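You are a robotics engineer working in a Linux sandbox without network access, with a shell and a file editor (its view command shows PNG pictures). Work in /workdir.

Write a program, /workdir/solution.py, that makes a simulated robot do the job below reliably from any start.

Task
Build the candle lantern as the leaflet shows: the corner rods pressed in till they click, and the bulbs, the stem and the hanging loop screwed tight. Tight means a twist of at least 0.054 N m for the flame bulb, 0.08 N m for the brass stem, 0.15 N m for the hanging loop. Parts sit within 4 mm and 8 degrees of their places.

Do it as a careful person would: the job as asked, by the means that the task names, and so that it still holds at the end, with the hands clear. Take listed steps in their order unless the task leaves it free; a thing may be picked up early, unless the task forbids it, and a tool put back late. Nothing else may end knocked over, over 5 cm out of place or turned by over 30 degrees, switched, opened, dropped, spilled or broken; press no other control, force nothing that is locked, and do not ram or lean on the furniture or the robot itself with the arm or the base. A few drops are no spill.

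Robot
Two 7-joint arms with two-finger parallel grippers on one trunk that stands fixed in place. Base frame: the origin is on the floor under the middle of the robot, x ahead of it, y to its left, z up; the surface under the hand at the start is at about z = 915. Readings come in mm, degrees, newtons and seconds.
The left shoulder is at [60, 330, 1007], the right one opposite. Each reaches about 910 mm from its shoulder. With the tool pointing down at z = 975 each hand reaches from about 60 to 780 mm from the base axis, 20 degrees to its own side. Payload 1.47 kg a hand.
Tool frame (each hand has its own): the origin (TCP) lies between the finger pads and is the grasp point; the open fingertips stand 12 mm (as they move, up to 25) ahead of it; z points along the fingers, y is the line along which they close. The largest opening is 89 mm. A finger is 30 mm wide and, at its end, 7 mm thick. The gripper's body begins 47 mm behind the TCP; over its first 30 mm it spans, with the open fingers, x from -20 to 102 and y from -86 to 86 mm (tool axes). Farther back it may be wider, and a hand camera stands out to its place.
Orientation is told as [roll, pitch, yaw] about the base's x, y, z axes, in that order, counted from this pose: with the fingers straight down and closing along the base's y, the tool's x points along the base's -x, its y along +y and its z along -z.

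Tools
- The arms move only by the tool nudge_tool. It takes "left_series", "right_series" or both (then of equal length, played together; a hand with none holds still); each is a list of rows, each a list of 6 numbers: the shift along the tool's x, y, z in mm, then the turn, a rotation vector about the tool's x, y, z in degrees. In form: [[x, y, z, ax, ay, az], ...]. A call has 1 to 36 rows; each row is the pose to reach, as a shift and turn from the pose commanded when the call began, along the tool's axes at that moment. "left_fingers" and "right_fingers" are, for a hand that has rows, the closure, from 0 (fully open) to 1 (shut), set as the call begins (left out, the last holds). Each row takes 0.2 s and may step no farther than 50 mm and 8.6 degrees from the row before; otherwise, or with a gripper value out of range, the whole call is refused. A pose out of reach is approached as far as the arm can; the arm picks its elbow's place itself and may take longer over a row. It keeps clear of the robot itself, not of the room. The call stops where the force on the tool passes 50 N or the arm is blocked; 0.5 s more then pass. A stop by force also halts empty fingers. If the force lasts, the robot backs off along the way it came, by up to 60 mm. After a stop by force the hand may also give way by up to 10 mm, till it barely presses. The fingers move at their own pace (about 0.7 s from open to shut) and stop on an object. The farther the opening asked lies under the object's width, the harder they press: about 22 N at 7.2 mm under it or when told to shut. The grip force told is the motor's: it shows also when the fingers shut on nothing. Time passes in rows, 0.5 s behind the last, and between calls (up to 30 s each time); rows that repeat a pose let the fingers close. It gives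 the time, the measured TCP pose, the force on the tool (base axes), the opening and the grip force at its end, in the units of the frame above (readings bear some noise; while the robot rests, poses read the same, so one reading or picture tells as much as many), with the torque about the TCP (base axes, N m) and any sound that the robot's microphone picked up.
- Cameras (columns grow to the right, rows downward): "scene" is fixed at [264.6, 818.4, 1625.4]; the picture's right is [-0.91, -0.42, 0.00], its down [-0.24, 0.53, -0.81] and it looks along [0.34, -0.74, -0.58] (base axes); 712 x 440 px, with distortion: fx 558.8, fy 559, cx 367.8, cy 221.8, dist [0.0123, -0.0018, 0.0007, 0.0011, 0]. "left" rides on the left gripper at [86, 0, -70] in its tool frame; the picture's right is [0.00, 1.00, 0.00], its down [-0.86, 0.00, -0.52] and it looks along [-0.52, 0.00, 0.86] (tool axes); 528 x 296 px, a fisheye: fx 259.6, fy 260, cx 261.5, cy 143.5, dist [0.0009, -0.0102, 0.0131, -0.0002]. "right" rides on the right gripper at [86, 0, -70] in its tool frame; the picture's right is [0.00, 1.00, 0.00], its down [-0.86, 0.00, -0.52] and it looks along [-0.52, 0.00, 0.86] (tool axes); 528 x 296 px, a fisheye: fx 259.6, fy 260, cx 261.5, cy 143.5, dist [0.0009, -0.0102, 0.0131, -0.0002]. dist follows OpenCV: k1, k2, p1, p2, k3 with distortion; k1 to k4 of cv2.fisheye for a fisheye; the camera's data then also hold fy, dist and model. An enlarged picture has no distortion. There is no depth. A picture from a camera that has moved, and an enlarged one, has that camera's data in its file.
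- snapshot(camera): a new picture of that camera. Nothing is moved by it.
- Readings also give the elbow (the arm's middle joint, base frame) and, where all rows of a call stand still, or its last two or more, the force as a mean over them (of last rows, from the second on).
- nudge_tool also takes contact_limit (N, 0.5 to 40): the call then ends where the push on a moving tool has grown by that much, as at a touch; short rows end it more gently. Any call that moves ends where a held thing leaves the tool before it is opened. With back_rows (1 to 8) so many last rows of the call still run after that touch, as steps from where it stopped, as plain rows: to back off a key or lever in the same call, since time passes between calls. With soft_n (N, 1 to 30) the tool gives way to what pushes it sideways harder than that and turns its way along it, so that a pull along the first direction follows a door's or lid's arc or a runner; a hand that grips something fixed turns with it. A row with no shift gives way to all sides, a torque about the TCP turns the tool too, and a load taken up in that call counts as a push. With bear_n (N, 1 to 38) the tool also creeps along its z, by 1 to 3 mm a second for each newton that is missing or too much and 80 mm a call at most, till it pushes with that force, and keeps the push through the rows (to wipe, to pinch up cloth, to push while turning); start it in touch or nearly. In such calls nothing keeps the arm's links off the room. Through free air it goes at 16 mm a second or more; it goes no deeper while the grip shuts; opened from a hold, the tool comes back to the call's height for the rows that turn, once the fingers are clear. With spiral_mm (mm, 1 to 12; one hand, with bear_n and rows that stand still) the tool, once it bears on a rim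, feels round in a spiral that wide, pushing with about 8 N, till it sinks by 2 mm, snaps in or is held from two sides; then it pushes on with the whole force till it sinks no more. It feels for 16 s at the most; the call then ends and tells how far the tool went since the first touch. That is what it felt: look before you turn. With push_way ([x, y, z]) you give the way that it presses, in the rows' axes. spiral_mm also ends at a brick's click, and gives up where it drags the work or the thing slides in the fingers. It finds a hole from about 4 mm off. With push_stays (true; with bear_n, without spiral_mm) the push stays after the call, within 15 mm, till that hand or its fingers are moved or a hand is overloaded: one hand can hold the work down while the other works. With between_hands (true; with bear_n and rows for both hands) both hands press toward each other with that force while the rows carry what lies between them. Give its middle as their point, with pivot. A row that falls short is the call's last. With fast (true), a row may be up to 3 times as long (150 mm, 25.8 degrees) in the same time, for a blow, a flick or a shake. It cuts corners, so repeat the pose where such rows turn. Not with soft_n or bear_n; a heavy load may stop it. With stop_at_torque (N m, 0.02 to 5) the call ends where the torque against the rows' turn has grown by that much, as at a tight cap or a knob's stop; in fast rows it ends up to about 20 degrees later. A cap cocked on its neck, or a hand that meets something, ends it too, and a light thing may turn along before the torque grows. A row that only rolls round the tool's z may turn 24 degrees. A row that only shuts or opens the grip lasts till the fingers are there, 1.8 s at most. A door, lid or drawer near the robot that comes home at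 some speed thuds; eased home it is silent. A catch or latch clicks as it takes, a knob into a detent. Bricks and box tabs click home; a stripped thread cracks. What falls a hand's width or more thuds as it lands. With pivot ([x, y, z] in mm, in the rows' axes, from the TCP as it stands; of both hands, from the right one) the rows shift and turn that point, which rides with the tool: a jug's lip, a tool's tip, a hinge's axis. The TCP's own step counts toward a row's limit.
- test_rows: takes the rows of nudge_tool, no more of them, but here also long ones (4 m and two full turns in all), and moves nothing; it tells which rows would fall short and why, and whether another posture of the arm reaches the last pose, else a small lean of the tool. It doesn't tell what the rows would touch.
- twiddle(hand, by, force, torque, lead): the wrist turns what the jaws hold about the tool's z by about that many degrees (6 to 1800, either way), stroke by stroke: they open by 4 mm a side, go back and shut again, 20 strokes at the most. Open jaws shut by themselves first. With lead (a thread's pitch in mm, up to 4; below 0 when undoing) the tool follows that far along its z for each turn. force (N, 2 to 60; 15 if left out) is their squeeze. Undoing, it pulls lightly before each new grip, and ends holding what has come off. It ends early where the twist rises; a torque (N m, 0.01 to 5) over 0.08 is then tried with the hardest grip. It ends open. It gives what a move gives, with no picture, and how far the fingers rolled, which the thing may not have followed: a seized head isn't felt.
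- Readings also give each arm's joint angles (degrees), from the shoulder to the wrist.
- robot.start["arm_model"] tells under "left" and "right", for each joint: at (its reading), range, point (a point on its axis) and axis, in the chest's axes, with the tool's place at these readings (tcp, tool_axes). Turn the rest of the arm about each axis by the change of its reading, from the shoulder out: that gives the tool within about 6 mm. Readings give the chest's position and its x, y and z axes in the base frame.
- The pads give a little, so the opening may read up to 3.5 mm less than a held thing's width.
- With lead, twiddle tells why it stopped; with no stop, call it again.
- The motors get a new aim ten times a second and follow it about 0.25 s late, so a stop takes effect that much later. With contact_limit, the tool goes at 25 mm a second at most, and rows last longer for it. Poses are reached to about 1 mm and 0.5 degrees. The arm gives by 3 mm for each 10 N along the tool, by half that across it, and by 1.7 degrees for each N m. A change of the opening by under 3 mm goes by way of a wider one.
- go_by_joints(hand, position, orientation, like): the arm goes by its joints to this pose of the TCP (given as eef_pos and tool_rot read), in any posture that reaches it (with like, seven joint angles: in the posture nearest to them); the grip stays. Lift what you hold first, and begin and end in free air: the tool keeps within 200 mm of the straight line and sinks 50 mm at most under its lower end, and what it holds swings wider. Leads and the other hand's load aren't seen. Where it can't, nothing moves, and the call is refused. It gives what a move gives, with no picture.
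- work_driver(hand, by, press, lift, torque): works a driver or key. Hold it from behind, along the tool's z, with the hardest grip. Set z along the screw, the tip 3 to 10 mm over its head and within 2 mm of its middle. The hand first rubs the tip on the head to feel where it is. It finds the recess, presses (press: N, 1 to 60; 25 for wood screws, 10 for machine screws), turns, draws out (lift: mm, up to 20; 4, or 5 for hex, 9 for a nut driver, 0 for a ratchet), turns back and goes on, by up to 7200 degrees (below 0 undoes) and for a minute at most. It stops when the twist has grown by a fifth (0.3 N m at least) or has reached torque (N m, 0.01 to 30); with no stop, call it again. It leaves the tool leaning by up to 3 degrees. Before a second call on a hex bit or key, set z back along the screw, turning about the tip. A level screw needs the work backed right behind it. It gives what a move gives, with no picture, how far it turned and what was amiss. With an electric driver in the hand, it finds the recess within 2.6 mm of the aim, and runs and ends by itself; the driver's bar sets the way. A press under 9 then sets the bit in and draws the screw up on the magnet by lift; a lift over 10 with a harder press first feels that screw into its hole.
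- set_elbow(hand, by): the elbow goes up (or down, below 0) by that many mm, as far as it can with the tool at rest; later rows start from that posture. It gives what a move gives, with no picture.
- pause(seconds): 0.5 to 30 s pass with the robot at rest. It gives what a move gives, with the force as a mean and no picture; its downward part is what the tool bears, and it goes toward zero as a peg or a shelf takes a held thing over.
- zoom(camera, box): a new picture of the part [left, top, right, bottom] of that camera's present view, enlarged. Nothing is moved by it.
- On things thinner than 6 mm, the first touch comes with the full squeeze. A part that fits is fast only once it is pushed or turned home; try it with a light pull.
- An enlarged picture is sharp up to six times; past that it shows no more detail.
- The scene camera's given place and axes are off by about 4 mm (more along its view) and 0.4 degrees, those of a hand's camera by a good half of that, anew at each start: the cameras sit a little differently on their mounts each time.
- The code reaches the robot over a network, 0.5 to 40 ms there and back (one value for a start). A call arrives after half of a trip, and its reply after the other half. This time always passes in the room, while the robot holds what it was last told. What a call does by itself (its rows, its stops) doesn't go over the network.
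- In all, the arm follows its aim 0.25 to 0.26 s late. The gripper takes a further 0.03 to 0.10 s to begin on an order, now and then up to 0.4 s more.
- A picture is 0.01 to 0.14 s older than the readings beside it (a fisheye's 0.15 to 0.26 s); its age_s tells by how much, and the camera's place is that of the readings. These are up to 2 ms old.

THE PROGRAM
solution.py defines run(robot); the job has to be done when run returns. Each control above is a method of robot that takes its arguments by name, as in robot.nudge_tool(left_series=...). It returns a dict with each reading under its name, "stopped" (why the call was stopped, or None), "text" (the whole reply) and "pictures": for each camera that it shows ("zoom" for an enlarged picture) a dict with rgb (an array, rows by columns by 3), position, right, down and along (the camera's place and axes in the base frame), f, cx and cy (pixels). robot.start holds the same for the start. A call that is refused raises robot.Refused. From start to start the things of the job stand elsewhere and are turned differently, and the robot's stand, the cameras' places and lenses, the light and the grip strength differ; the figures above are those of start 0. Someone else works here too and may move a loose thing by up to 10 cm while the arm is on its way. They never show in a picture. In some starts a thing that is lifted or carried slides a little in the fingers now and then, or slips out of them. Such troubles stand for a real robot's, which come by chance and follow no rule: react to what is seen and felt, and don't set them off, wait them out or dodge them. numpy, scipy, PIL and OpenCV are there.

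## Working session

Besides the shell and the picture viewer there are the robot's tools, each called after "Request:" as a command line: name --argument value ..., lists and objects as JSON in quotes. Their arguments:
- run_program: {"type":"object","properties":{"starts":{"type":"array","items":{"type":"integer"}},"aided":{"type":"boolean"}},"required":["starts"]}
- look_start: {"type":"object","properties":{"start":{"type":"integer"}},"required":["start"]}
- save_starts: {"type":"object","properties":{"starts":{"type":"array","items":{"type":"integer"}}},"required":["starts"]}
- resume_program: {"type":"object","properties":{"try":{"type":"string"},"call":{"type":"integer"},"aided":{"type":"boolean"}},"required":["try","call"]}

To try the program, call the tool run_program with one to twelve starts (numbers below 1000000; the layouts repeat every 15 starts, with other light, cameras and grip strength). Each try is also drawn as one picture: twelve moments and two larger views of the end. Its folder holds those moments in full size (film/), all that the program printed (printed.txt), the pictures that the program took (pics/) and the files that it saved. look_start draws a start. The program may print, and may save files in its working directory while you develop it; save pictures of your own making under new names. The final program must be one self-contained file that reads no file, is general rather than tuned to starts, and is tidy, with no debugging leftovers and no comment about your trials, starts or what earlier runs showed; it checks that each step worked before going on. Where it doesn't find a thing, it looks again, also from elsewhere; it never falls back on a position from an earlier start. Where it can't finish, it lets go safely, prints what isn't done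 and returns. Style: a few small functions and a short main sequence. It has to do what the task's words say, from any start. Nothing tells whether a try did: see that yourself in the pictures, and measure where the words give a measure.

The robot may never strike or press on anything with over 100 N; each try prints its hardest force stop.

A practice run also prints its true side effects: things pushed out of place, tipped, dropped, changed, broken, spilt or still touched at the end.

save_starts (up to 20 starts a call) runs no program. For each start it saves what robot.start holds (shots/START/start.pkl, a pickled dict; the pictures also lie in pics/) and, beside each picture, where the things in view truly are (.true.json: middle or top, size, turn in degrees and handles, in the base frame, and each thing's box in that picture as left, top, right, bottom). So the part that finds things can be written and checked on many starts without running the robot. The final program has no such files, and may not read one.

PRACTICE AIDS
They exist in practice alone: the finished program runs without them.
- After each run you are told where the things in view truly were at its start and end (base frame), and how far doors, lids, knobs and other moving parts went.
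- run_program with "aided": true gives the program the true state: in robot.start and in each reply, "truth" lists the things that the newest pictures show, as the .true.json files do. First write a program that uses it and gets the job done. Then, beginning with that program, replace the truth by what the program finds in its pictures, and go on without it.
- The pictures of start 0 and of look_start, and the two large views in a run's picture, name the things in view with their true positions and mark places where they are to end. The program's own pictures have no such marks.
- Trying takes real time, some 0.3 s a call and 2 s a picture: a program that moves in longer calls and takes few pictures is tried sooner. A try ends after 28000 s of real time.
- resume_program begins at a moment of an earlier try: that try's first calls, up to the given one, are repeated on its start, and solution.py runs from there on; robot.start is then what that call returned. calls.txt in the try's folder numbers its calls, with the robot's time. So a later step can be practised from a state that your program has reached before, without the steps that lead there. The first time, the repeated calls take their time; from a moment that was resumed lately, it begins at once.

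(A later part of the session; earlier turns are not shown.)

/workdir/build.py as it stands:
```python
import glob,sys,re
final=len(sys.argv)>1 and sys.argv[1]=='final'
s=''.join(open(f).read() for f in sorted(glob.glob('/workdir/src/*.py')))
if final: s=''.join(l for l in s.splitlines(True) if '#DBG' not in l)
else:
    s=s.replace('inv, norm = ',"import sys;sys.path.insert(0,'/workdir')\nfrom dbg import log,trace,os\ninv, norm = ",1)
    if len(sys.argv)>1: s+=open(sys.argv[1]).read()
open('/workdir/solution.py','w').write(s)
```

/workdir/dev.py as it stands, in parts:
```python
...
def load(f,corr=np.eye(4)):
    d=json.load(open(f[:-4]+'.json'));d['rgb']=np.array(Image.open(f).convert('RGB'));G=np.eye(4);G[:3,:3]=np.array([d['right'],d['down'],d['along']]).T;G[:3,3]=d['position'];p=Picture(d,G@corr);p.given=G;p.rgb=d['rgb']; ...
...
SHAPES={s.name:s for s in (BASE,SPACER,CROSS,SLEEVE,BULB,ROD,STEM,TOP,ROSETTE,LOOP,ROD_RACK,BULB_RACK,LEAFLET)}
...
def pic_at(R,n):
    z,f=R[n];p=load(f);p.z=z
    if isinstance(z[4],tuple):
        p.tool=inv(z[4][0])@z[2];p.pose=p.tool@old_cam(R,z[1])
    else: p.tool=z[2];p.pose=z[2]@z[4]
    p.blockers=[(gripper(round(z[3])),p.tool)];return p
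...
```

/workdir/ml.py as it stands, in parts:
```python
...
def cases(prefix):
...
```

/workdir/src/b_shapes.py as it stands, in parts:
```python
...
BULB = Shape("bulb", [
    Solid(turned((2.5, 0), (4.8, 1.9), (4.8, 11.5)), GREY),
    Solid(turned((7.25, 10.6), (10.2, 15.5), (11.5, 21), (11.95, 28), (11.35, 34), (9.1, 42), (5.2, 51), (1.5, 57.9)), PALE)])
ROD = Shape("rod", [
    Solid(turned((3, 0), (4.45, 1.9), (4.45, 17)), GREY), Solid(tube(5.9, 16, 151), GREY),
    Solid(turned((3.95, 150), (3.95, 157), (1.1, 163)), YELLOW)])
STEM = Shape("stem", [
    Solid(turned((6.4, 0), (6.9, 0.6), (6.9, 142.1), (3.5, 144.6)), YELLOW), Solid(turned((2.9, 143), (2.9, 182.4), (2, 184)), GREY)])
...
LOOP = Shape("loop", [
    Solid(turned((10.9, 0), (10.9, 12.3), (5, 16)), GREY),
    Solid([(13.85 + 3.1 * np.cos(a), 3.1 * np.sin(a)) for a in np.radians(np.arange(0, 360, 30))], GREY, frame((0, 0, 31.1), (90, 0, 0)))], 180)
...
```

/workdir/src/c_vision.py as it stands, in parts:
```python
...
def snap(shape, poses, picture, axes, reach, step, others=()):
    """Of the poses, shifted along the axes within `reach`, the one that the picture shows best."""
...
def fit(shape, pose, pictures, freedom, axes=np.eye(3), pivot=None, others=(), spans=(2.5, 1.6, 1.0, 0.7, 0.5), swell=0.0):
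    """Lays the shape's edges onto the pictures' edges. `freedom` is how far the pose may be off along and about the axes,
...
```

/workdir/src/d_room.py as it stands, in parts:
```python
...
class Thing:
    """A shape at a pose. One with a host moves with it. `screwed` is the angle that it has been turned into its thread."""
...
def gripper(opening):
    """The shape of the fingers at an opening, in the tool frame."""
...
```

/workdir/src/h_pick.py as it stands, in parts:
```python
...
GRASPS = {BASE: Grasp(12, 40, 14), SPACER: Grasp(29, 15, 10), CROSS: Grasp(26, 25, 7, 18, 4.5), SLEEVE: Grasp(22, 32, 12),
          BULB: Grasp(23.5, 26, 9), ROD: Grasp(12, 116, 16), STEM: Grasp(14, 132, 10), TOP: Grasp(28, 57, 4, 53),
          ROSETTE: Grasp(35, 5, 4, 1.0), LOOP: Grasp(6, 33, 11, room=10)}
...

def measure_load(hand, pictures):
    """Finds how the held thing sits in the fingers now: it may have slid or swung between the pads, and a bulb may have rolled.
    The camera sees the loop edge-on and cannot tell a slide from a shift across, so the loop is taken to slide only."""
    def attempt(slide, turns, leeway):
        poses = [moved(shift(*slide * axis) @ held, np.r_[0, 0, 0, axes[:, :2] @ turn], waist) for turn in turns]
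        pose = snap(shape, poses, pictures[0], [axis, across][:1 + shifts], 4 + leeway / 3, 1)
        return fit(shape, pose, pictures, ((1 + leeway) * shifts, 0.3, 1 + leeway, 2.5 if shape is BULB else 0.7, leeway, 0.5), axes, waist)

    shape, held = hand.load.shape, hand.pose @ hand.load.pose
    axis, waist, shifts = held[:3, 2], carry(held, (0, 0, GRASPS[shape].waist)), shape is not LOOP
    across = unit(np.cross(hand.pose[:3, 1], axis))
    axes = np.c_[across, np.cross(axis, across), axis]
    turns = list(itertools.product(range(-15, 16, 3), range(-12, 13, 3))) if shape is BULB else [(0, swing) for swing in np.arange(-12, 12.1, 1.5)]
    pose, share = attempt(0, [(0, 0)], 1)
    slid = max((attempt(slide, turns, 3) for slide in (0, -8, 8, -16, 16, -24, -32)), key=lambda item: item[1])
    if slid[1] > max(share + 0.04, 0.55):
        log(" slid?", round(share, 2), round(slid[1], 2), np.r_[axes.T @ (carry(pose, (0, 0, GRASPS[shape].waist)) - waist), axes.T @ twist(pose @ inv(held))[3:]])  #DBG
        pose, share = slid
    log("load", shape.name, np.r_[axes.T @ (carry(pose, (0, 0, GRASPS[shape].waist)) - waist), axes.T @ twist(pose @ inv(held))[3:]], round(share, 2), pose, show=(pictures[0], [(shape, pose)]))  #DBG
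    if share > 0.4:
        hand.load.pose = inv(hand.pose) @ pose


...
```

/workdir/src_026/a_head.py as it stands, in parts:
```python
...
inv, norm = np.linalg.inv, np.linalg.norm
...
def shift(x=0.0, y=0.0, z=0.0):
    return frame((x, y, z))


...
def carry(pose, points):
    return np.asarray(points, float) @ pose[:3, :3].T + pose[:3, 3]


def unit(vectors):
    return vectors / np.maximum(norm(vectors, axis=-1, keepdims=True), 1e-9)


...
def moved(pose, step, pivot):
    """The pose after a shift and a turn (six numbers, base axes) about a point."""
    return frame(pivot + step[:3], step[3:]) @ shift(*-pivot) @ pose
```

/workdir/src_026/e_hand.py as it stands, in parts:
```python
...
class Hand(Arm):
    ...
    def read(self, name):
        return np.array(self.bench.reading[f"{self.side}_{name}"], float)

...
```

View /workdir/v/a.png

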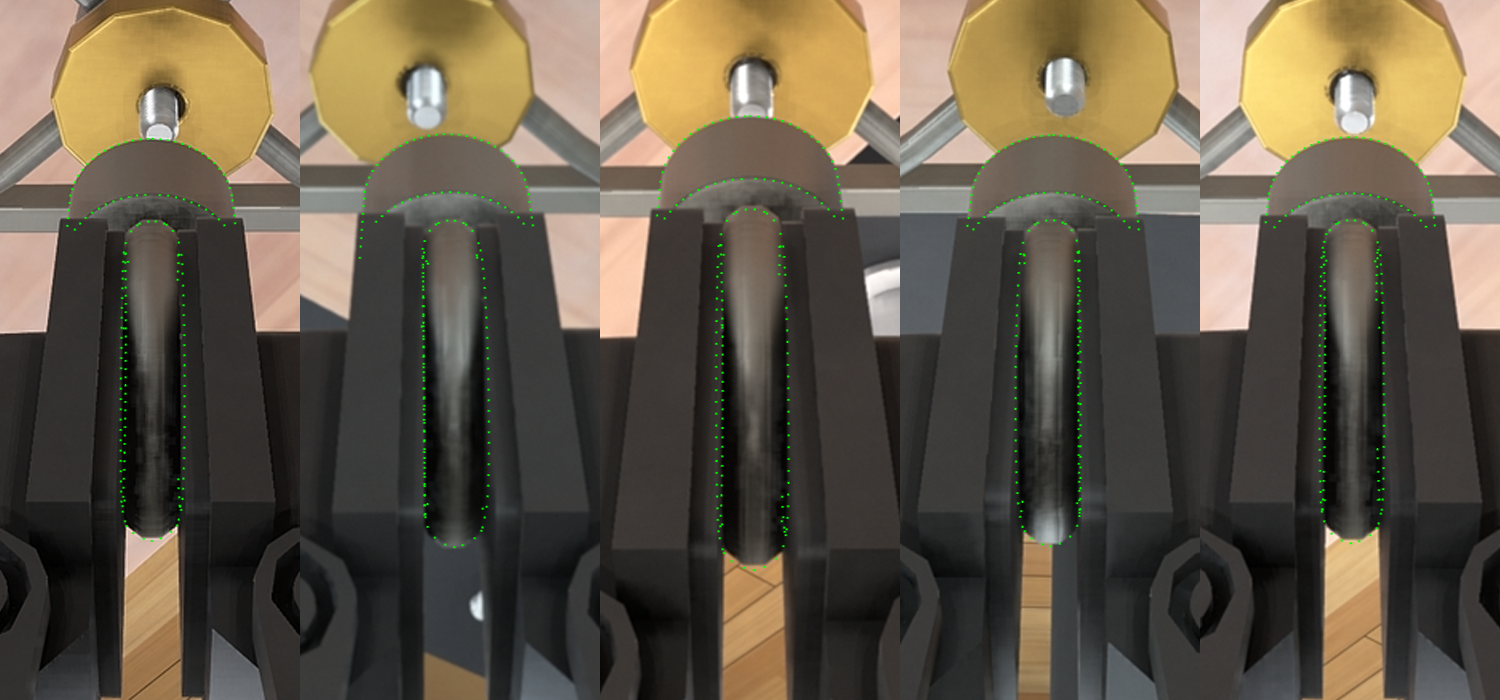

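```bash
cd /workdir; grep -h "took loop" runs/027*/log.txt; cat dev.py | head -70; cp /tmp/c_vision0.py /tmp/c_vision_keep.py; cp src/h_pick.py /tmp/h_pick0.py; time python3 ml.py 027 loop
```

```text
576 1200s took loop left 0 o 6.2 g 28.1 [0.65 -0.49 46.6]
70 140s took loop right 0 o 6.2 g 26.5 [-0.37 0.07 46.1]
489 1070s took loop left 0 o 6.5 g 27 [0.3 -0.05 46.5]
82 166s took loop left 0 o 6.4 g 27.1 [0.11 0.13 45.8]
484 1096s took loop left 0 o 6.1 g 27.1 [-0.03 -0.84 46.9]
513 1090s took loop left 0 o 6.4 g 27.9 [0.43 0.3 46.5]
96 181s took loop right 0 o 6.6 g 27.4 [0.32 0.22 46.5]
484 1081s took loop left 0 o 6.3 g 27.6 [0.21 -0.21 46.4]
465 1049s took loop right 0 o 6.3 g 28 [0.62 -0.46 46]
487 1055s took loop left 0 o 6.4 g 28.2 [0.36 -0.11 47]
100 193s took loop right 0 o 6.3 g 27.1 [0.27 -0.04 46.7]
553 1156s took loop left 0 o 6.5 g 28 [-0.12 -0.69 46.5]
import glob,json,time,pickle,sys,os
def log(*a,**k):
    import dbg;print(" ".join(dbg.fmt(x) for x in a))
for _f in sorted(glob.glob('/workdir/src/*.py')): exec(compile(open(_f).read(),_f,'exec'))
from PIL import Image
np.set_printoptions(precision=2,suppress=True,linewidth=170)
def load(f,corr=np.eye(4)):
    d=json.load(open(f[:-4]+'.json'));d['rgb']=np.array(Image.open(f).convert('RGB'));G=np.eye(4);G[:3,:3]=np.array([d['right'],d['down'],d['along']]).T;G[:3,3]=d['position'];p=Picture(d,G@corr);p.given=G;p.rgb=d['rgb'];p.name=f;return p
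def zooms(run): return [load(f) for f in sorted(glob.glob(f'/workdir/runs/{run}*/pics/*zoom.png'))]
def overlay(pic,items,s=1.0,n=500,others=()):
    im=cv2.resize(getattr(pic,'rgb',pic.image.astype(np.uint8)),None,fx=s,fy=s,interpolation=cv2.INTER_CUBIC)
    for sh,po in items:
        P,_=sh.outline(po,pic.eye,n);P=P[pic.shows(P,others)]
        for u in (pic.project(P)+.5)*s-.5: cv2.circle(im,tuple((u*16).astype(int)),8,(0,255,0),-1,cv2.LINE_AA,4)
    return im
def sheet(ims,out='/workdir/v/a.png',cols=3):
    h=max(i.shape[0] for i in ims);w=max(i.shape[1] for i in ims)
    ims=[np.pad(i,((0,h-i.shape[0]),(0,w-i.shape[1]),(0,0))) for i in ims]
    while len(ims)%cols:ims.append(ims[0]*0)
    Image.fromarray(np.vstack([np.hstack(ims[i:i+cols]) for i in range(0,len(ims),cols)])).save(out)
def side(pc,o,w,h,s):
    d=np.array(o[:2])-pc.eye[:2];d/=np.linalg.norm(d);e=np.array([d[1],-d[0],0])
    u,z=np.meshgrid(np.arange(-w*s,w*s)/s,np.arange(h[1]*s,h[0]*s,-1)/s)
    P=np.array([o[0],o[1],915])+u[...,None]*e+z[...,None]*[0,0,1]
    g=pc.project(P).astype(np.float32);im=cv2.remap(pc.rgb,g[...,0],g[...,1],cv2.INTER_CUBIC)
    st=5 if s>4 else 20
    for k in range(h[0],h[1]):
        if k%st==0: cv2.line(im,(0,int((h[1]-k)*s)),(im.shape[1],int((h[1]-k)*s)),(0,160,255),1);cv2.putText(im,str(k),(2,int((h[1]-k)*s)-2),0,.4,(255,0,0))
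    for k in range(-w,w):
        if k%st==0: cv2.line(im,(int((k+w)*s),0),(int((k+w)*s),im.shape[0]),(0,160,255),1)
    return im
def ray(pc,u): return pc.pose[:3,:3]@np.append((np.asarray(u,float)-pc.centre)/pc.focal,1)
def onz(pc,u,z):
    d=ray(pc,u);return pc.eye+d*(z-pc.eye[2])/d[2]
def tri(obs):
    M=np.zeros((3,3));b=np.zeros(3)
    for pc,u in obs:
        d=unit(ray(pc,u));m=np.eye(3)-np.outer(d,d);M+=m;b+=m@pc.eye
    return np.linalg.solve(M,b)
def Z(run):
    f=open(f'/workdir/runs/{run}/zooms.pkl','rb');o=[]
    while 1:
        try:o.append(pickle.load(f))
        except EOFError:return o
SHAPES={s.name:s for s in (BASE,SPACER,CROSS,SLEEVE,BULB,ROD,STEM,TOP,ROSETTE,LOOP,ROD_RACK,BULB_RACK,LEAFLET)}
def true_near(tr,name,p):
    c=[t for t in tr or [] if name.split()[-1] in t['name']]
    return min(c,key=lambda t:norm(np.array(t['centre'])-p)) if c else None
def replay(run):
    zs=Z(run);fs=sorted(glob.glob(f'/workdir/runs/{run}/pics/*zoom.png'),key=lambda f:int(os.path.basename(f).split('_')[0]))
    return {z[0]:(z,f) for z,f in zip([z for z in zs],fs)} if len(zs)==len(fs) else print('count',len(zs),len(fs))
def pic_at(R,n):
    z,f=R[n];p=load(f);p.z=z
    if isinstance(z[4],tuple):
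        p.tool=inv(z[4][0])@z[2];p.pose=p.tool@old_cam(R,z[1])
    else: p.tool=z[2];p.pose=z[2]@z[4]
    p.blockers=[(gripper(round(z[3])),p.tool)];return p
_C={}
def old_cam(R,side):
    z,f=next(R[k] for k in sorted(R) if R[k][0][1]==side)
    if f not in _C:
        p=load(f,);p.pose=CAMERA
        s=snap(Fingertips,[np.eye(4)],p,np.eye(3),7.7,.7);s,sh=fit(Fingertips,s,[p],(3,3,3,.1,.1,.1),spans=(1.6,1,.7,.5));assert sh>.85
        _C[f]=inv(s)@CAMERA
    return _C[f]
def calls(run):
    import ast;o={}
    for l in open(f'/workdir/runs/{run}/trace.txt'):
        n=int(l.split()[0]);g=lambda k:np.array(ast.literal_eval(re.search(' '+k+r'=(\[.*?\])',l)[1]))
        P=frame(g('p'));P[:3,:3]=Rotation.from_euler('xyz',g('r'),degrees=True).as_matrix()*(-1,1,-1)
loop 8 truth [nan nan nan] [nan nan nan] plain [ 0.21  0.01 -0.45] [0.1  0.09 1.59] slid-plain [1.05 0.16 6.88] swung-plain [6.57 0.29 1.83]
    105 580 43 [nan nan nan] [ 0.3  0.2 -0.3] [ 3.2 -0.3 15. ] [14.4 -0.6 -5. ]
    108 488 44 [nan nan nan] [ 0.   0.1 -0.9] [ 0.2 -0.  11.2] [-0.1  0.1 -0.5]
    113 488 43 [nan nan nan] [ 0.3 -0.1 -0.5] [ 0.6 -0.1 -1. ] [12.4 -0.4 -2.6]
    114 469 43 [nan nan nan] [ 0.3 -0.1 -5.1] [ 0.3 -0.1 -5.1] [ 0.6 -0.1 -5.7]/workdir/ml.py:33: RuntimeWarning: All-NaN slice encountered
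  print(name,len(V),'truth',np.nanmedian(T,0),np.nanstd(T,0),'plain',np.median(V[:,0],0),V[:,0].std(0),'slid-plain',np.sqrt(((V[:,1]-V[:,0])**2).mean(0)),'swung-plain',np.sqrt(((V[:,2]-V[:,0])**2).mean(0)))
numpy/lib/_nanfunctions_impl.py:2015: RuntimeWarning: Degrees of freedom <= 0 for slice.
  var = nanvar(a, axis=axis, dtype=dtype, out=out, ddof=ddof,

real	0m4.544s
user	0m8.537s
sys	0m0.114s
```

```bash
cd /workdir; cp /tmp/c_vision0.py src/c_vision.py; cat > lv.py <<'E'
import ml,dev
from dev import *
import types
from multiprocessing import Pool
def variant(hand,pictures,hide,slides,swing,stiff):
    def attempt(slide, turns, leeway):
        poses = [moved(shift(*slide * axis) @ held, np.r_[0, 0, 0, axes[:, :2] @ turn], waist) for turn in turns]
        pose = snap(shape, poses, pictures[0], [axis, across][:1 + shifts], 4 + leeway / 3, 1, others)
        return fit(shape, pose, pictures, ((1 + leeway) * shifts, 0.3, 1 + leeway, 2.5 if shape is BULB else 0.7, leeway*stiff, 0.5), axes, waist, others)
    shape, held = hand.load.shape, hand.pose @ hand.load.pose
    others=[(gripper(round(pictures[0].z[3]-hide)),hand.pose)] if hide else []
    axis, waist, shifts = held[:3, 2], carry(held, (0, 0, GRASPS[shape].waist)), shape is not LOOP
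    across = unit(np.cross(hand.pose[:3, 1], axis))
    axes = np.c_[across, np.cross(axis, across), axis]
    turns = list(itertools.product(range(-15, 16, 3), range(-12, 13, 3))) if shape is BULB else [(0, s) for s in np.arange(-swing, swing+.1, 1.5)]
    pose, share = attempt(0, [(0, 0)], 1)
    slid = max((attempt(slide, turns, 3) for slide in slides), key=lambda item: item[1])
    s0=share
    if slid[1] > max(share + 0.04, 0.55): pose, share = slid
    if share > 0.4: hand.load.pose = inv(hand.pose) @ pose
    return s0,slid[1]
def one(a):
    case,V=a
    run,c,name,grip,R=case;sh=SHAPES[name];pics=[pic_at(R,k) for k in sorted(R)];use=pics if sh in(ROD,STEM) else pics[:1]
    tool=pics[0].tool;held=tool@grip
    if run.endswith('114') and name=='loop': held=shift(z=-5.2)@held
    waist=carry(held,(0,0,GRASPS[sh].waist));y=tool[:3,1];x=unit(np.cross(y,held[:3,2]));out=[]
    for dz,sw in ((0,0),(3,0),(6.5,0),(10,0),(14,0),(0,-6),(0,6),(6,4)):
        prior=shift(z=dz)@moved(held,np.r_[0,0,0,sw*y],waist)
        h=types.SimpleNamespace(pose=tool,load=Thing(sh,inv(tool)@prior),camera=inv(tool)@pics[0].pose)
        s=variant(h,use,*V);d=(tool@h.load.pose-held)[:3,3];out.append([d@x,d[2],*s])
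    return np.array(out)
if __name__=='__main__':
    C=[c for c in ml.cases('027') if c[2]==sys.argv[1]]
    with Pool(2) as p:
        for V in eval(sys.argv[2]):
            O=np.array(p.map(one,[(c,V) for c in C],1))
            print(V,'\n x max',abs(O[...,0]).max(0),'rms',np.sqrt((O[...,0]**2).mean(0)),'\n z max',abs(O[...,1]).max(0),'\n share0',O[...,2].mean(0),'slid',O[...,3].mean(0),flush=True)
E
python3 lv.py loop "[(0,(0,-8,8,-16,16,-24,-32),12,1),(2.5,(0,-8,8,-16,16,-24,-32),12,1),(2.5,(0,-7,-14,-21,-28),12,1),(2.5,(0,-7,-14,-21,-28),7.5,1),(4,(0,-7,-14,-21,-28),7.5,1),(0,(0,-7,-14,-21,-28),7.5,1)]"
```

```text
(0, (0, -8, 8, -16, 16, -24, -32), 12, 1) 
 x max [ 0.29  0.29  3.2   0.6   1.05 15.52  1.21  1.19] rms [0.2  0.21 1.17 0.34 0.56 8.7  0.67 0.65] 
 z max [ 0.9   0.89 14.95 13.56  1.74  6.61  1.6   2.51] 
 share0 [0.8  0.8  0.76 0.66 0.7  0.67 0.65 0.69] slid [0.81 0.81 0.82 0.83 0.84 0.8  0.81 0.82]
(2.5, (0, -8, 8, -16, 16, -24, -32), 12, 1) 
 x max [0.25 0.26 0.31 0.32 1.06 0.79 0.97 2.3 ] rms [0.17 0.18 0.17 0.22 0.45 0.35 0.68 0.98] 
 z max [0.87 0.88 0.89 0.91 0.95 1.2  1.66 3.35] 
 share0 [0.84 0.84 0.73 0.6  0.57 0.52 0.62 0.7 ] slid [0.84 0.84 0.85 0.85 0.86 0.84 0.86 0.85]
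(2.5, (0, -7, -14, -21, -28), 12, 1) 
 x max [0.25 0.26 0.3  1.58 0.39 0.32 0.82 0.85] rms [0.17 0.18 0.17 0.6  0.25 0.19 0.43 0.43] 
 z max [0.87 0.88 0.99 1.55 1.   0.79 1.37 1.41] 
 share0 [0.84 0.84 0.73 0.6  0.57 0.52 0.62 0.7 ] slid [0.84 0.84 0.85 0.86 0.85 0.84 0.86 0.86]
(2.5, (0, -7, -14, -21, -28), 7.5, 1) 
 x max [0.25 0.26 0.3  1.58 0.39 0.32 0.82 0.85] rms [0.17 0.18 0.17 0.6  0.25 0.19 0.48 0.43] 
 z max [0.87 0.88 0.99 1.55 1.   0.79 1.37 1.41] 
 share0 [0.84 0.84 0.73 0.6  0.57 0.52 0.62 0.7 ] slid [0.84 0.84 0.85 0.86 0.85 0.84 0.85 0.86]
(4, (0, -7, -14, -21, -28), 7.5, 1) 
 x max [0.22 1.49 0.27 0.93 1.3  0.32 0.84 0.89] rms [0.15 0.55 0.15 0.54 0.51 0.17 0.52 0.49] 
 z max [0.89 1.45 1.05 2.   2.81 0.8  1.55 1.39] 
 share0 [0.84 0.84 0.72 0.61 0.6  0.49 0.64 0.71] slid [0.84 0.85 0.85 0.86 0.85 0.84 0.85 0.85]
(0, (0, -7, -14, -21, -28), 7.5, 1) 
 x max [0.29 0.29 0.51 0.45 0.41 0.35 0.82 1.16] rms [0.2  0.21 0.31 0.32 0.3  0.23 0.6  0.67] 
 z max [ 0.9   0.89 11.2  13.56 13.6   0.94  1.49  1.48] 
 share0 [0.8  0.8  0.76 0.66 0.7  0.67 0.65 0.69] slid [0.81 0.81 0.83 0.83 0.84 0.8  0.82 0.83]
```

```bash
cd /workdir; for n in stem rosette "top frame" cross spacer; do echo "== $n"; timeout 200 python3 lv.py "$n" "[(0,(0,-8,8,-16,16,-24,-32),12,1),(2.5,(0,-7,-14,-21,-28),12,1)]" | grep -v share0; done
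```

```text
== stem
(0, (0, -8, 8, -16, 16, -24, -32), 12, 1) 
 x max [1.09 1.21 2.97 1.88 0.96 4.9  1.02 1.22] rms [0.86 0.9  1.55 1.24 0.76 1.87 0.72 0.88] 
 z max [1.88 1.48 6.13 2.99 4.3  2.83 4.29 2.67] 
(2.5, (0, -7, -14, -21, -28), 12, 1) 
 x max [1.07 1.2  2.75 2.66 3.03 5.52 0.99 4.35] rms [0.8  0.91 1.55 1.6  1.63 2.65 0.62 2.25] 
 z max [ 4.36  1.25  6.75  9.67 10.64  4.63  4.67  7.89] 
== rosette
(0, (0, -8, 8, -16, 16, -24, -32), 12, 1) 
 x max [1.48 1.   1.45 1.44 1.33 0.94 2.1  2.07] rms [0.69 0.57 0.7  0.97 0.62 0.66 1.44 1.27] 
 z max [1.12 0.7  1.14 1.26 1.02 0.94 2.2  1.32] 
(2.5, (0, -7, -14, -21, -28), 12, 1) 
 x max [0.94 0.56 1.2  1.54 1.53 0.87 2.39 2.4 ] rms [0.46 0.3  0.66 1.   0.88 0.63 1.45 1.52] 
 z max [0.48 0.42 0.78 1.25 0.91 1.26 2.52 1.67] 
== top frame
(0, (0, -8, 8, -16, 16, -24, -32), 12, 1) 
 x max [0.83 0.83 0.84 0.84 0.84 0.84 0.84 0.8 ] rms [0.41 0.41 0.41 0.41 0.41 0.41 0.41 0.4 ] 
 z max [0.85 0.83 0.81 0.84 0.83 0.85 0.84 0.84] 
(2.5, (0, -7, -14, -21, -28), 12, 1) 
 x max [0.83 0.83 0.85 0.84 0.84 0.84 0.84 0.79] rms [0.41 0.41 0.41 0.41 0.41 0.41 0.41 0.4 ] 
 z max [0.85 0.83 0.81 0.83 0.84 0.84 0.84 0.84] 
== cross
(0, (0, -8, 8, -16, 16, -24, -32), 12, 1) 
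 x max [0.74 0.74 0.77 0.73 0.75 0.74 0.73 0.74] rms [0.33 0.33 0.36 0.34 0.34 0.34 0.33 0.34] 
 z max [6.83 6.89 6.9  6.9  6.88 6.87 6.89 6.88] 
(2.5, (0, -7, -14, -21, -28), 12, 1) 
 x max [0.74 0.74 0.77 0.74 0.74 0.73 0.73 0.74] rms [0.33 0.33 0.36 0.33 0.33 0.33 0.34 0.34] 
 z max [6.85 6.88 6.9  6.88 6.89 6.89 6.9  6.91] 
== spacer
(0, (0, -8, 8, -16, 16, -24, -32), 12, 1) 
 x max [1.63 1.63 1.68 1.74 1.63 1.48 1.62 1.88] rms [0.78 0.79 0.82 0.85 0.78 0.75 0.79 1.  ] 
 z max [0.51 0.51 0.45 0.52 0.51 0.53 0.53 0.38] 
(2.5, (0, -7, -14, -21, -28), 12, 1) 
 x max [1.67 1.67 1.72 1.78 1.65 1.51 1.65 1.98] rms [0.79 0.8  0.83 0.86 0.8  0.75 0.79 1.04] 
 z max [0.5  0.5  0.44 0.52 0.49 0.51 0.52 0.43] 
```

```bash
cd /workdir; for n in stem rod ; do echo "== $n"; timeout 500 python3 lv.py "$n" "[(0,(0,-7,-14,-21,-28),12,1)]" ; done
```

```text
== stem
(0, (0, -7, -14, -21, -28), 12, 1) 
 x max [1.09 1.21 2.97 1.88 0.91 4.9  5.98 1.21] rms [0.86 0.9  1.55 1.26 0.66 1.86 2.21 0.84] 
 z max [ 1.88  1.48  6.13  2.99 10.02  2.83 18.14  1.67] 
 share0 [0.88 0.89 0.88 0.85 0.84 0.77 0.67 0.75] slid [0.88 0.88 0.89 0.9  0.9  0.89 0.88 0.9 ]
== rod
(0, (0, -7, -14, -21, -28), 12, 1) 
 x max [ 1.98  1.96  2.99  3.15 12.51  5.23  5.22  8.48] rms [0.78 0.78 0.99 1.1  2.54 1.42 1.27 1.98] 
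 z max [13.25 13.19 13.34 12.97 12.92 13.23 13.27 12.75] 
 share0 [0.89 0.89 0.87 0.84 0.81 0.69 0.63 0.73] slid [0.89 0.89 0.9  0.91 0.91 0.88 0.89 0.89]
```

```bash
cd /workdir; sed -i 's/    return np.array(out)$/    return np.array(out)/' lv.py; cat > lv2.py <<'E'
from lv import *
if __name__=='__main__':
    C=[c for c in ml.cases('027') if c[2]=='bulb']
    with Pool(2) as p:
        O=np.array(p.map(one,[(c,(0,(0,-7,-14,-21,-28),12,1)) for c in C],1))
    for c,o in zip(C,O): print(c[0][-3:],c[1],'x',o[:,0].round(1),'z',o[:,1].round(1),o[0,2:].round(2))
E
timeout 570 python3 lv2.py
```

```text
105 216 x [2.4 2.4 1.9 4.  4.2 4.8 1.8 0.4] z [-0.2 -0.2 -0.1 -0.5 -0.5 -0.5 -0.1  0. ] [0.89 0.86]
105 245 x [-0.  -0.  -0.1 -0.3  0.2  0.1  0.1  0.2] z [-0.6 -0.6 -0.4  0.  -1.  -0.9 -0.9 -1. ] [0.89 0.91]
105 275 x [1.  0.9 0.7 0.9 0.8 0.9 1.  1. ] z [-0.8 -0.6 -0.3 -0.8 -0.5 -0.6 -0.9 -1.3] [0.92 0.91]
105 304 x [0.2 0.3 0.1 0.2 0.1 0.2 0.2 0.3] z [-0.4 -0.4  0.1 -0.4  0.1 -0.5 -0.4 -1.2] [0.95 0.96]
107 212 x [0.8 0.8 0.7 0.9 1.1 1.  1.4 1. ] z [-0.8 -0.9 -0.6 -1.  -1.4 -1.2 -2.7 -1.3] [0.84 0.87]
107 248 x [1.  1.  0.9 1.3 1.3 1.3 1.3 1.3] z [-1.  -1.  -0.7 -1.5 -1.6 -1.5 -1.6 -1.7] [0.91 0.93]
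107 282 x [0.4 0.3 0.2 0.4 0.1 0.2 0.2 0.5] z [-0.8 -0.6 -0.3 -0.7 -0.2 -0.2 -0.2 -1.6] [0.85 0.88]
107 311 x [0.5 0.4 0.2 0.5 0.6 0.5 0.6 0.6] z [-1.  -0.9 -0.6 -1.2 -1.4 -1.3 -3.  -1.9] [0.88 0.89]
108 220 x [ 2.8  4.8  0.7  9.3  1.4  9.6  2.  -1.4] z [ 0.2 -0.5  0.5 -1.1  0.4  1.1  0.3  0.9] [0.81 0.87]
108 252 x [0.1 0.1 0.  0.2 0.1 0.2 0.2 0.2] z [-0.6 -0.6 -0.4 -0.8 -0.5 -0.8 -0.8 -1.5] [0.93 0.94]
108 282 x [0.4 0.3 0.5 0.5 0.5 0.5 0.7 0.6] z [-0.8 -0.7 -1.2 -1.  -1.2 -1.1 -2.4 -1.2] [0.9  0.91]
108 311 x [0.5 0.5 0.4 0.8 0.4 0.7 0.7 0.8] z [-0.5 -0.6 -0.3 -1.1 -0.1 -1.  -1.  -1.4] [0.93 0.93]
111 236 x [ 0.2  0.2  0.2  0.1  0.2  0.3  0.4 -0. ] z [-0.5 -0.5 -0.3 -0.3 -0.7 -0.9 -1.4  0.4] [0.91 0.89]
111 265 x [0.4 0.3 0.1 0.6 0.6 0.6 0.9 0.6] z [-0.8 -0.7 -0.4 -1.5 -1.5 -1.5 -2.8 -1.6] [0.9 0.9]
111 295 x [0.3 0.3 0.1 0.5 0.4 0.4 0.7 0.5] z [-0.7 -0.7 -0.4 -1.1 -1.1 -1.  -2.6 -1.2] [0.89 0.92]
111 322 x [-0.1 -0.1 -0.2 -0.  -0.2 -0.1 -0.  -0. ] z [-0.3 -0.3 -0.1 -0.4  0.1 -0.2 -0.4 -0.3] [0.86 0.9 ]
113 225 x [ 0.1  0.1 -0.1  0.3  0.2  0.1  0.2  0.4] z [-0.4 -0.4 -0.1 -0.9 -0.8 -0.5 -0.8 -1. ] [0.9  0.92]
113 252 x [0.2 0.2 0.  0.4 0.3 0.4 0.4 0.6] z [-0.5 -0.5 -0.1 -0.9 -0.7 -0.9 -0.8 -1.2] [0.89 0.91]
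113 276 x [0.2 0.2 0.1 0.3 0.4 0.3 0.3 0.2] z [-0.5 -0.4 -0.2 -0.6 -0.9 -0.6 -0.6 -0.5] [0.89 0.89]
113 304 x [ 0.1  0.2  0.   0.2  0.5  0.3 -0.4  0.3] z [-0.9 -1.4 -0.7 -1.6  4.7 -2.2 -3.2  3.9] [0.9  0.72]
114 214 x [0.5 0.4 0.5 0.5 0.4 0.5 0.4 0.5] z [-1.4 -1.4 -1.4 -1.4 -1.2 -1.4 -1.4 -1.5] [0.88 0.94]
114 240 x [ 0.3  0.3  0.5 -0.   0.5  0.5  0.5  0.5] z [-0.6 -0.6 -1.1  0.2 -1.1 -0.9 -1.1 -1.2] [0.9  0.93]
114 264 x [0.4 0.4 0.2 0.1 0.6 0.6 0.7 0.6] z [-0.8 -0.8 -0.5 -0.  -1.3 -1.2 -2.4 -1.3] [0.91 0.94]
114 291 x [0.6 0.5 0.4 0.2 0.6 0.6 0.6 0.5] z [-1.5 -1.2 -0.8  0.  -1.  -1.8 -1.6 -1.2] [0.9  0.87]
115 194 x [ 0.1 -0.1 -0.2 -0.2 -0.2  0.3 -0.1 -0.1] z [-0.3 -0.   0.2  0.2  0.3 -0.7  0.1  0. ] [0.88 0.88]
115 223 x [-0.1 -0.1 -0.3 -0.5  0.1  0.   0.1  0.1] z [-0.4 -0.5 -0.2  0.4 -0.9 -0.9 -2.6 -0.9] [0.9  0.91]
115 252 x [-0.1 -0.1 -0.2  0.1  0.2  0.1  0.6 -0. ] z [-0.4 -0.3 -0.1 -0.8 -1.  -0.8 -2.5 -0.5] [0.91 0.89]
115 305 x [ 1.3  1.2  0.5 -0.2 -0.4  3.8 -0.7 -0.6] z [-0.5 -0.5 -0.3 -0.3 -0.3 -0.3 -0.3 -0.2] [0.85 0.88]
118 230 x [1.  1.  0.9 1.2 1.2 1.2 1.2 1.2] z [-0.9 -0.9 -0.7 -1.5 -1.4 -1.5 -1.5 -1.5] [0.92 0.93]
118 255 x [0.6 0.6 0.5 0.7 0.8 0.8 0.8 0.9] z [-0.5 -0.5 -0.2 -0.7 -0.9 -0.9 -0.9 -1. ] [0.91 0.93]
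118 282 x [-0.4 -0.4 -0.6 -0.3 -0.3 -0.4 -0.3 -0.3] z [-0.8 -0.7 -0.5 -1.1 -1.1 -0.9 -1.1 -1.5] [0.91 0.91]
118 359 x [-4.2 -4.3 -4.2 -6.   0.9  1.  -7.  -5.6] z [ 3.   3.2  3.4  4.5  5.6  4.  -2.7  4. ] [0.62 0.61]
```

```bash
cd /workdir; python3 - <<'E'
s=open('src/h_pick.py').read()
old=s[s.index('def measure_load'):s.index('    across = unit(np.cross(hand.pose[:3, 1], axis))')]
new='''def measure_load(hand, pictures):
    """Finds how the held thing sits in the fingers now: it may have slid or swung between the pads, and a bulb may have rolled.
    The camera sees the loop edge-on and cannot tell a slide from a shift across, so the loop is taken to slide only;
    its sides, which look like the pads beside them, are left out."""
    def attempt(slide, turns, leeway):
        poses = [moved(shift(*slide * axis) @ held, np.r_[0, 0, 0, axes[:, :2] @ turn], waist) for turn in turns]
        pose = snap(shape, poses, pictures[0], [axis, across][:1 + shifts], 4 + leeway / 3, 1, pads)
        return fit(shape, pose, pictures, ((1 + leeway) * shifts, 0.3, 1 + leeway, 2.5 if shape is BULB else 0.7, leeway, 0.5), axes, waist, pads)

    shape, held = hand.load.shape, hand.pose @ hand.load.pose
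    axis, waist = held[:3, 2], carry(held, (0, 0, GRASPS[shape].waist))
    shifts, pads = (False, [(gripper(4), hand.pose)]) if shape is LOOP else (True, [])
'''
s=s.replace(old,new).replace("for slide in (0, -8, 8, -16, 16, -24, -32))","for slide in range(7, -30, -7))")
open('src/h_pick.py','w').write(s)
E
python3 ml.py 027 loop stem 2>/dev/null; python3 build.py; time python3 mock.py 026_start70 027_start105 2>&1 | tail -8
```

```text
stem 8 truth [nan nan nan] [nan nan nan] plain [-0.93 -0.11 -0.88] [0.56 0.32 0.64] slid-plain [0.97 0.04 2.9 ] swung-plain [0.3  0.02 1.  ]
    107 420 27 [nan nan nan] [-0.9 -0.5 -1.9] [-1.4 -0.5  0.1] [-1.2 -0.5 -0.8]
    108 429 35 [nan nan nan] [ 0.5  0.1 -1.1] [ 3.  -0.   6.1] [ 0.5  0.1 -1.1]
loop 8 truth [nan nan nan] [nan nan nan] plain [ 0.16  0.04 -0.39] [0.1  0.1  1.59] slid-plain [0.06 0.   0.07] swung-plain [0.18 0.01 0.39]
    114 469 43 [nan nan nan] [ 0.2 -0.  -5. ] [ 0.3 -0.  -5. ] [ 0.6 -0.  -5.8]
Trying again: no rosette was found.
Trying again: no rosette was found.
Trying again: no rosette was found.
Trying again: no rosette was found.
Trying again: no rosette was found.
Gave up: no rosette was found. Not done: rod, rod, rod, rod, stem, top frame, rosette, loop.
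== 105 31 s
base 30.8 left 0 0; set down base <535.0,125.0,-5.9 y-53.5 l0.0> [-0.3 0.6 -0.5]; spacer 32.4 left 30 0; cross 28.8 left 0 0; sleeve 30 left 300 0; sleeve 30 left 330 0; sleeve 29.3 right 225 0; sleeve 24.6 right 15 20; bulb 21.5 left -179.7 -40; bulb 31.3 left 270 0; bulb 30.7 right 255 0; bulb 23.7 left 240 -12; TROUBLE no rosette was found; TROUBLE no rosette was found; TROUBLE no rosette was found; TROUBLE no rosette was found; TROUBLE no rosette was found; TROUBLE no rosette was found; TROUBLE no rosette was found; TROUBLE no rosette was found
real	1m7.433s
user	1m5.902s
sys	0m1.724s
```

```bash
cd /workdir; grep -n "small\|TROUBLE" runs/027_start105/log.txt | cut -c1-420; python3 mock.py 026_start70 2>&1 | tail -4 | cut -c1-900
```

```text
9:45 76s small [[spacer 1.71 586 245 0] [loop 1.54 332 -217 0] [bulb 1.51 413 -68 0] [sleeve 1.51 345 123 0] [sleeve 1.51 324 -124 0] [bulb 1.5 470 49 0] [bulb 1.48 491 -214 0] [sleeve 1.48 534 -293 0] [sleeve 1.42 756 -148 0] [bulb 1.32 389 64 96] [bulb 1.08 534 -292 0] [bulb 1.05 325 -122 0] [bulb 1.03 756 -148 0] [rosette 1.02 586 247 0]]
128:371 817s small [[rosette 1.65 386 61 0] [rosette 0.72 609 -429 0]]
The lantern is built.
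== 70 36 s
base 30.7 left 0 0; set down base <390.0,150.0,-5.9 y-1.2 l0.0> [-0.4 -0.1 0.3]; rosette 27.1 left 330 20; set down rosette <405.0,-90.0,-4.0 y3.7 l0.0> [-0.4 -0.1 0.3]; spacer 32.6 left 345 0; cross 28.2 left 0 0; sleeve 30 right 45 0; sleeve 30 right 15 0; sleeve 29.9 right 0 0; sleeve 21.8 right 15 36; bulb 31 left 300 0; bulb 30.2 left 270 0; bulb 29.8 right 135 0; bulb 23.5 right 15 28; rod 30.8 right 60 0; rod 30.9 right 0 0; rod 30.7 right 60 0; rod 26.7 right 315 12; stem 31.6 right 45 0; top frame 32 left 0 0; rosette 31.3 left 300 0; loop 30.3 left 0 0
```

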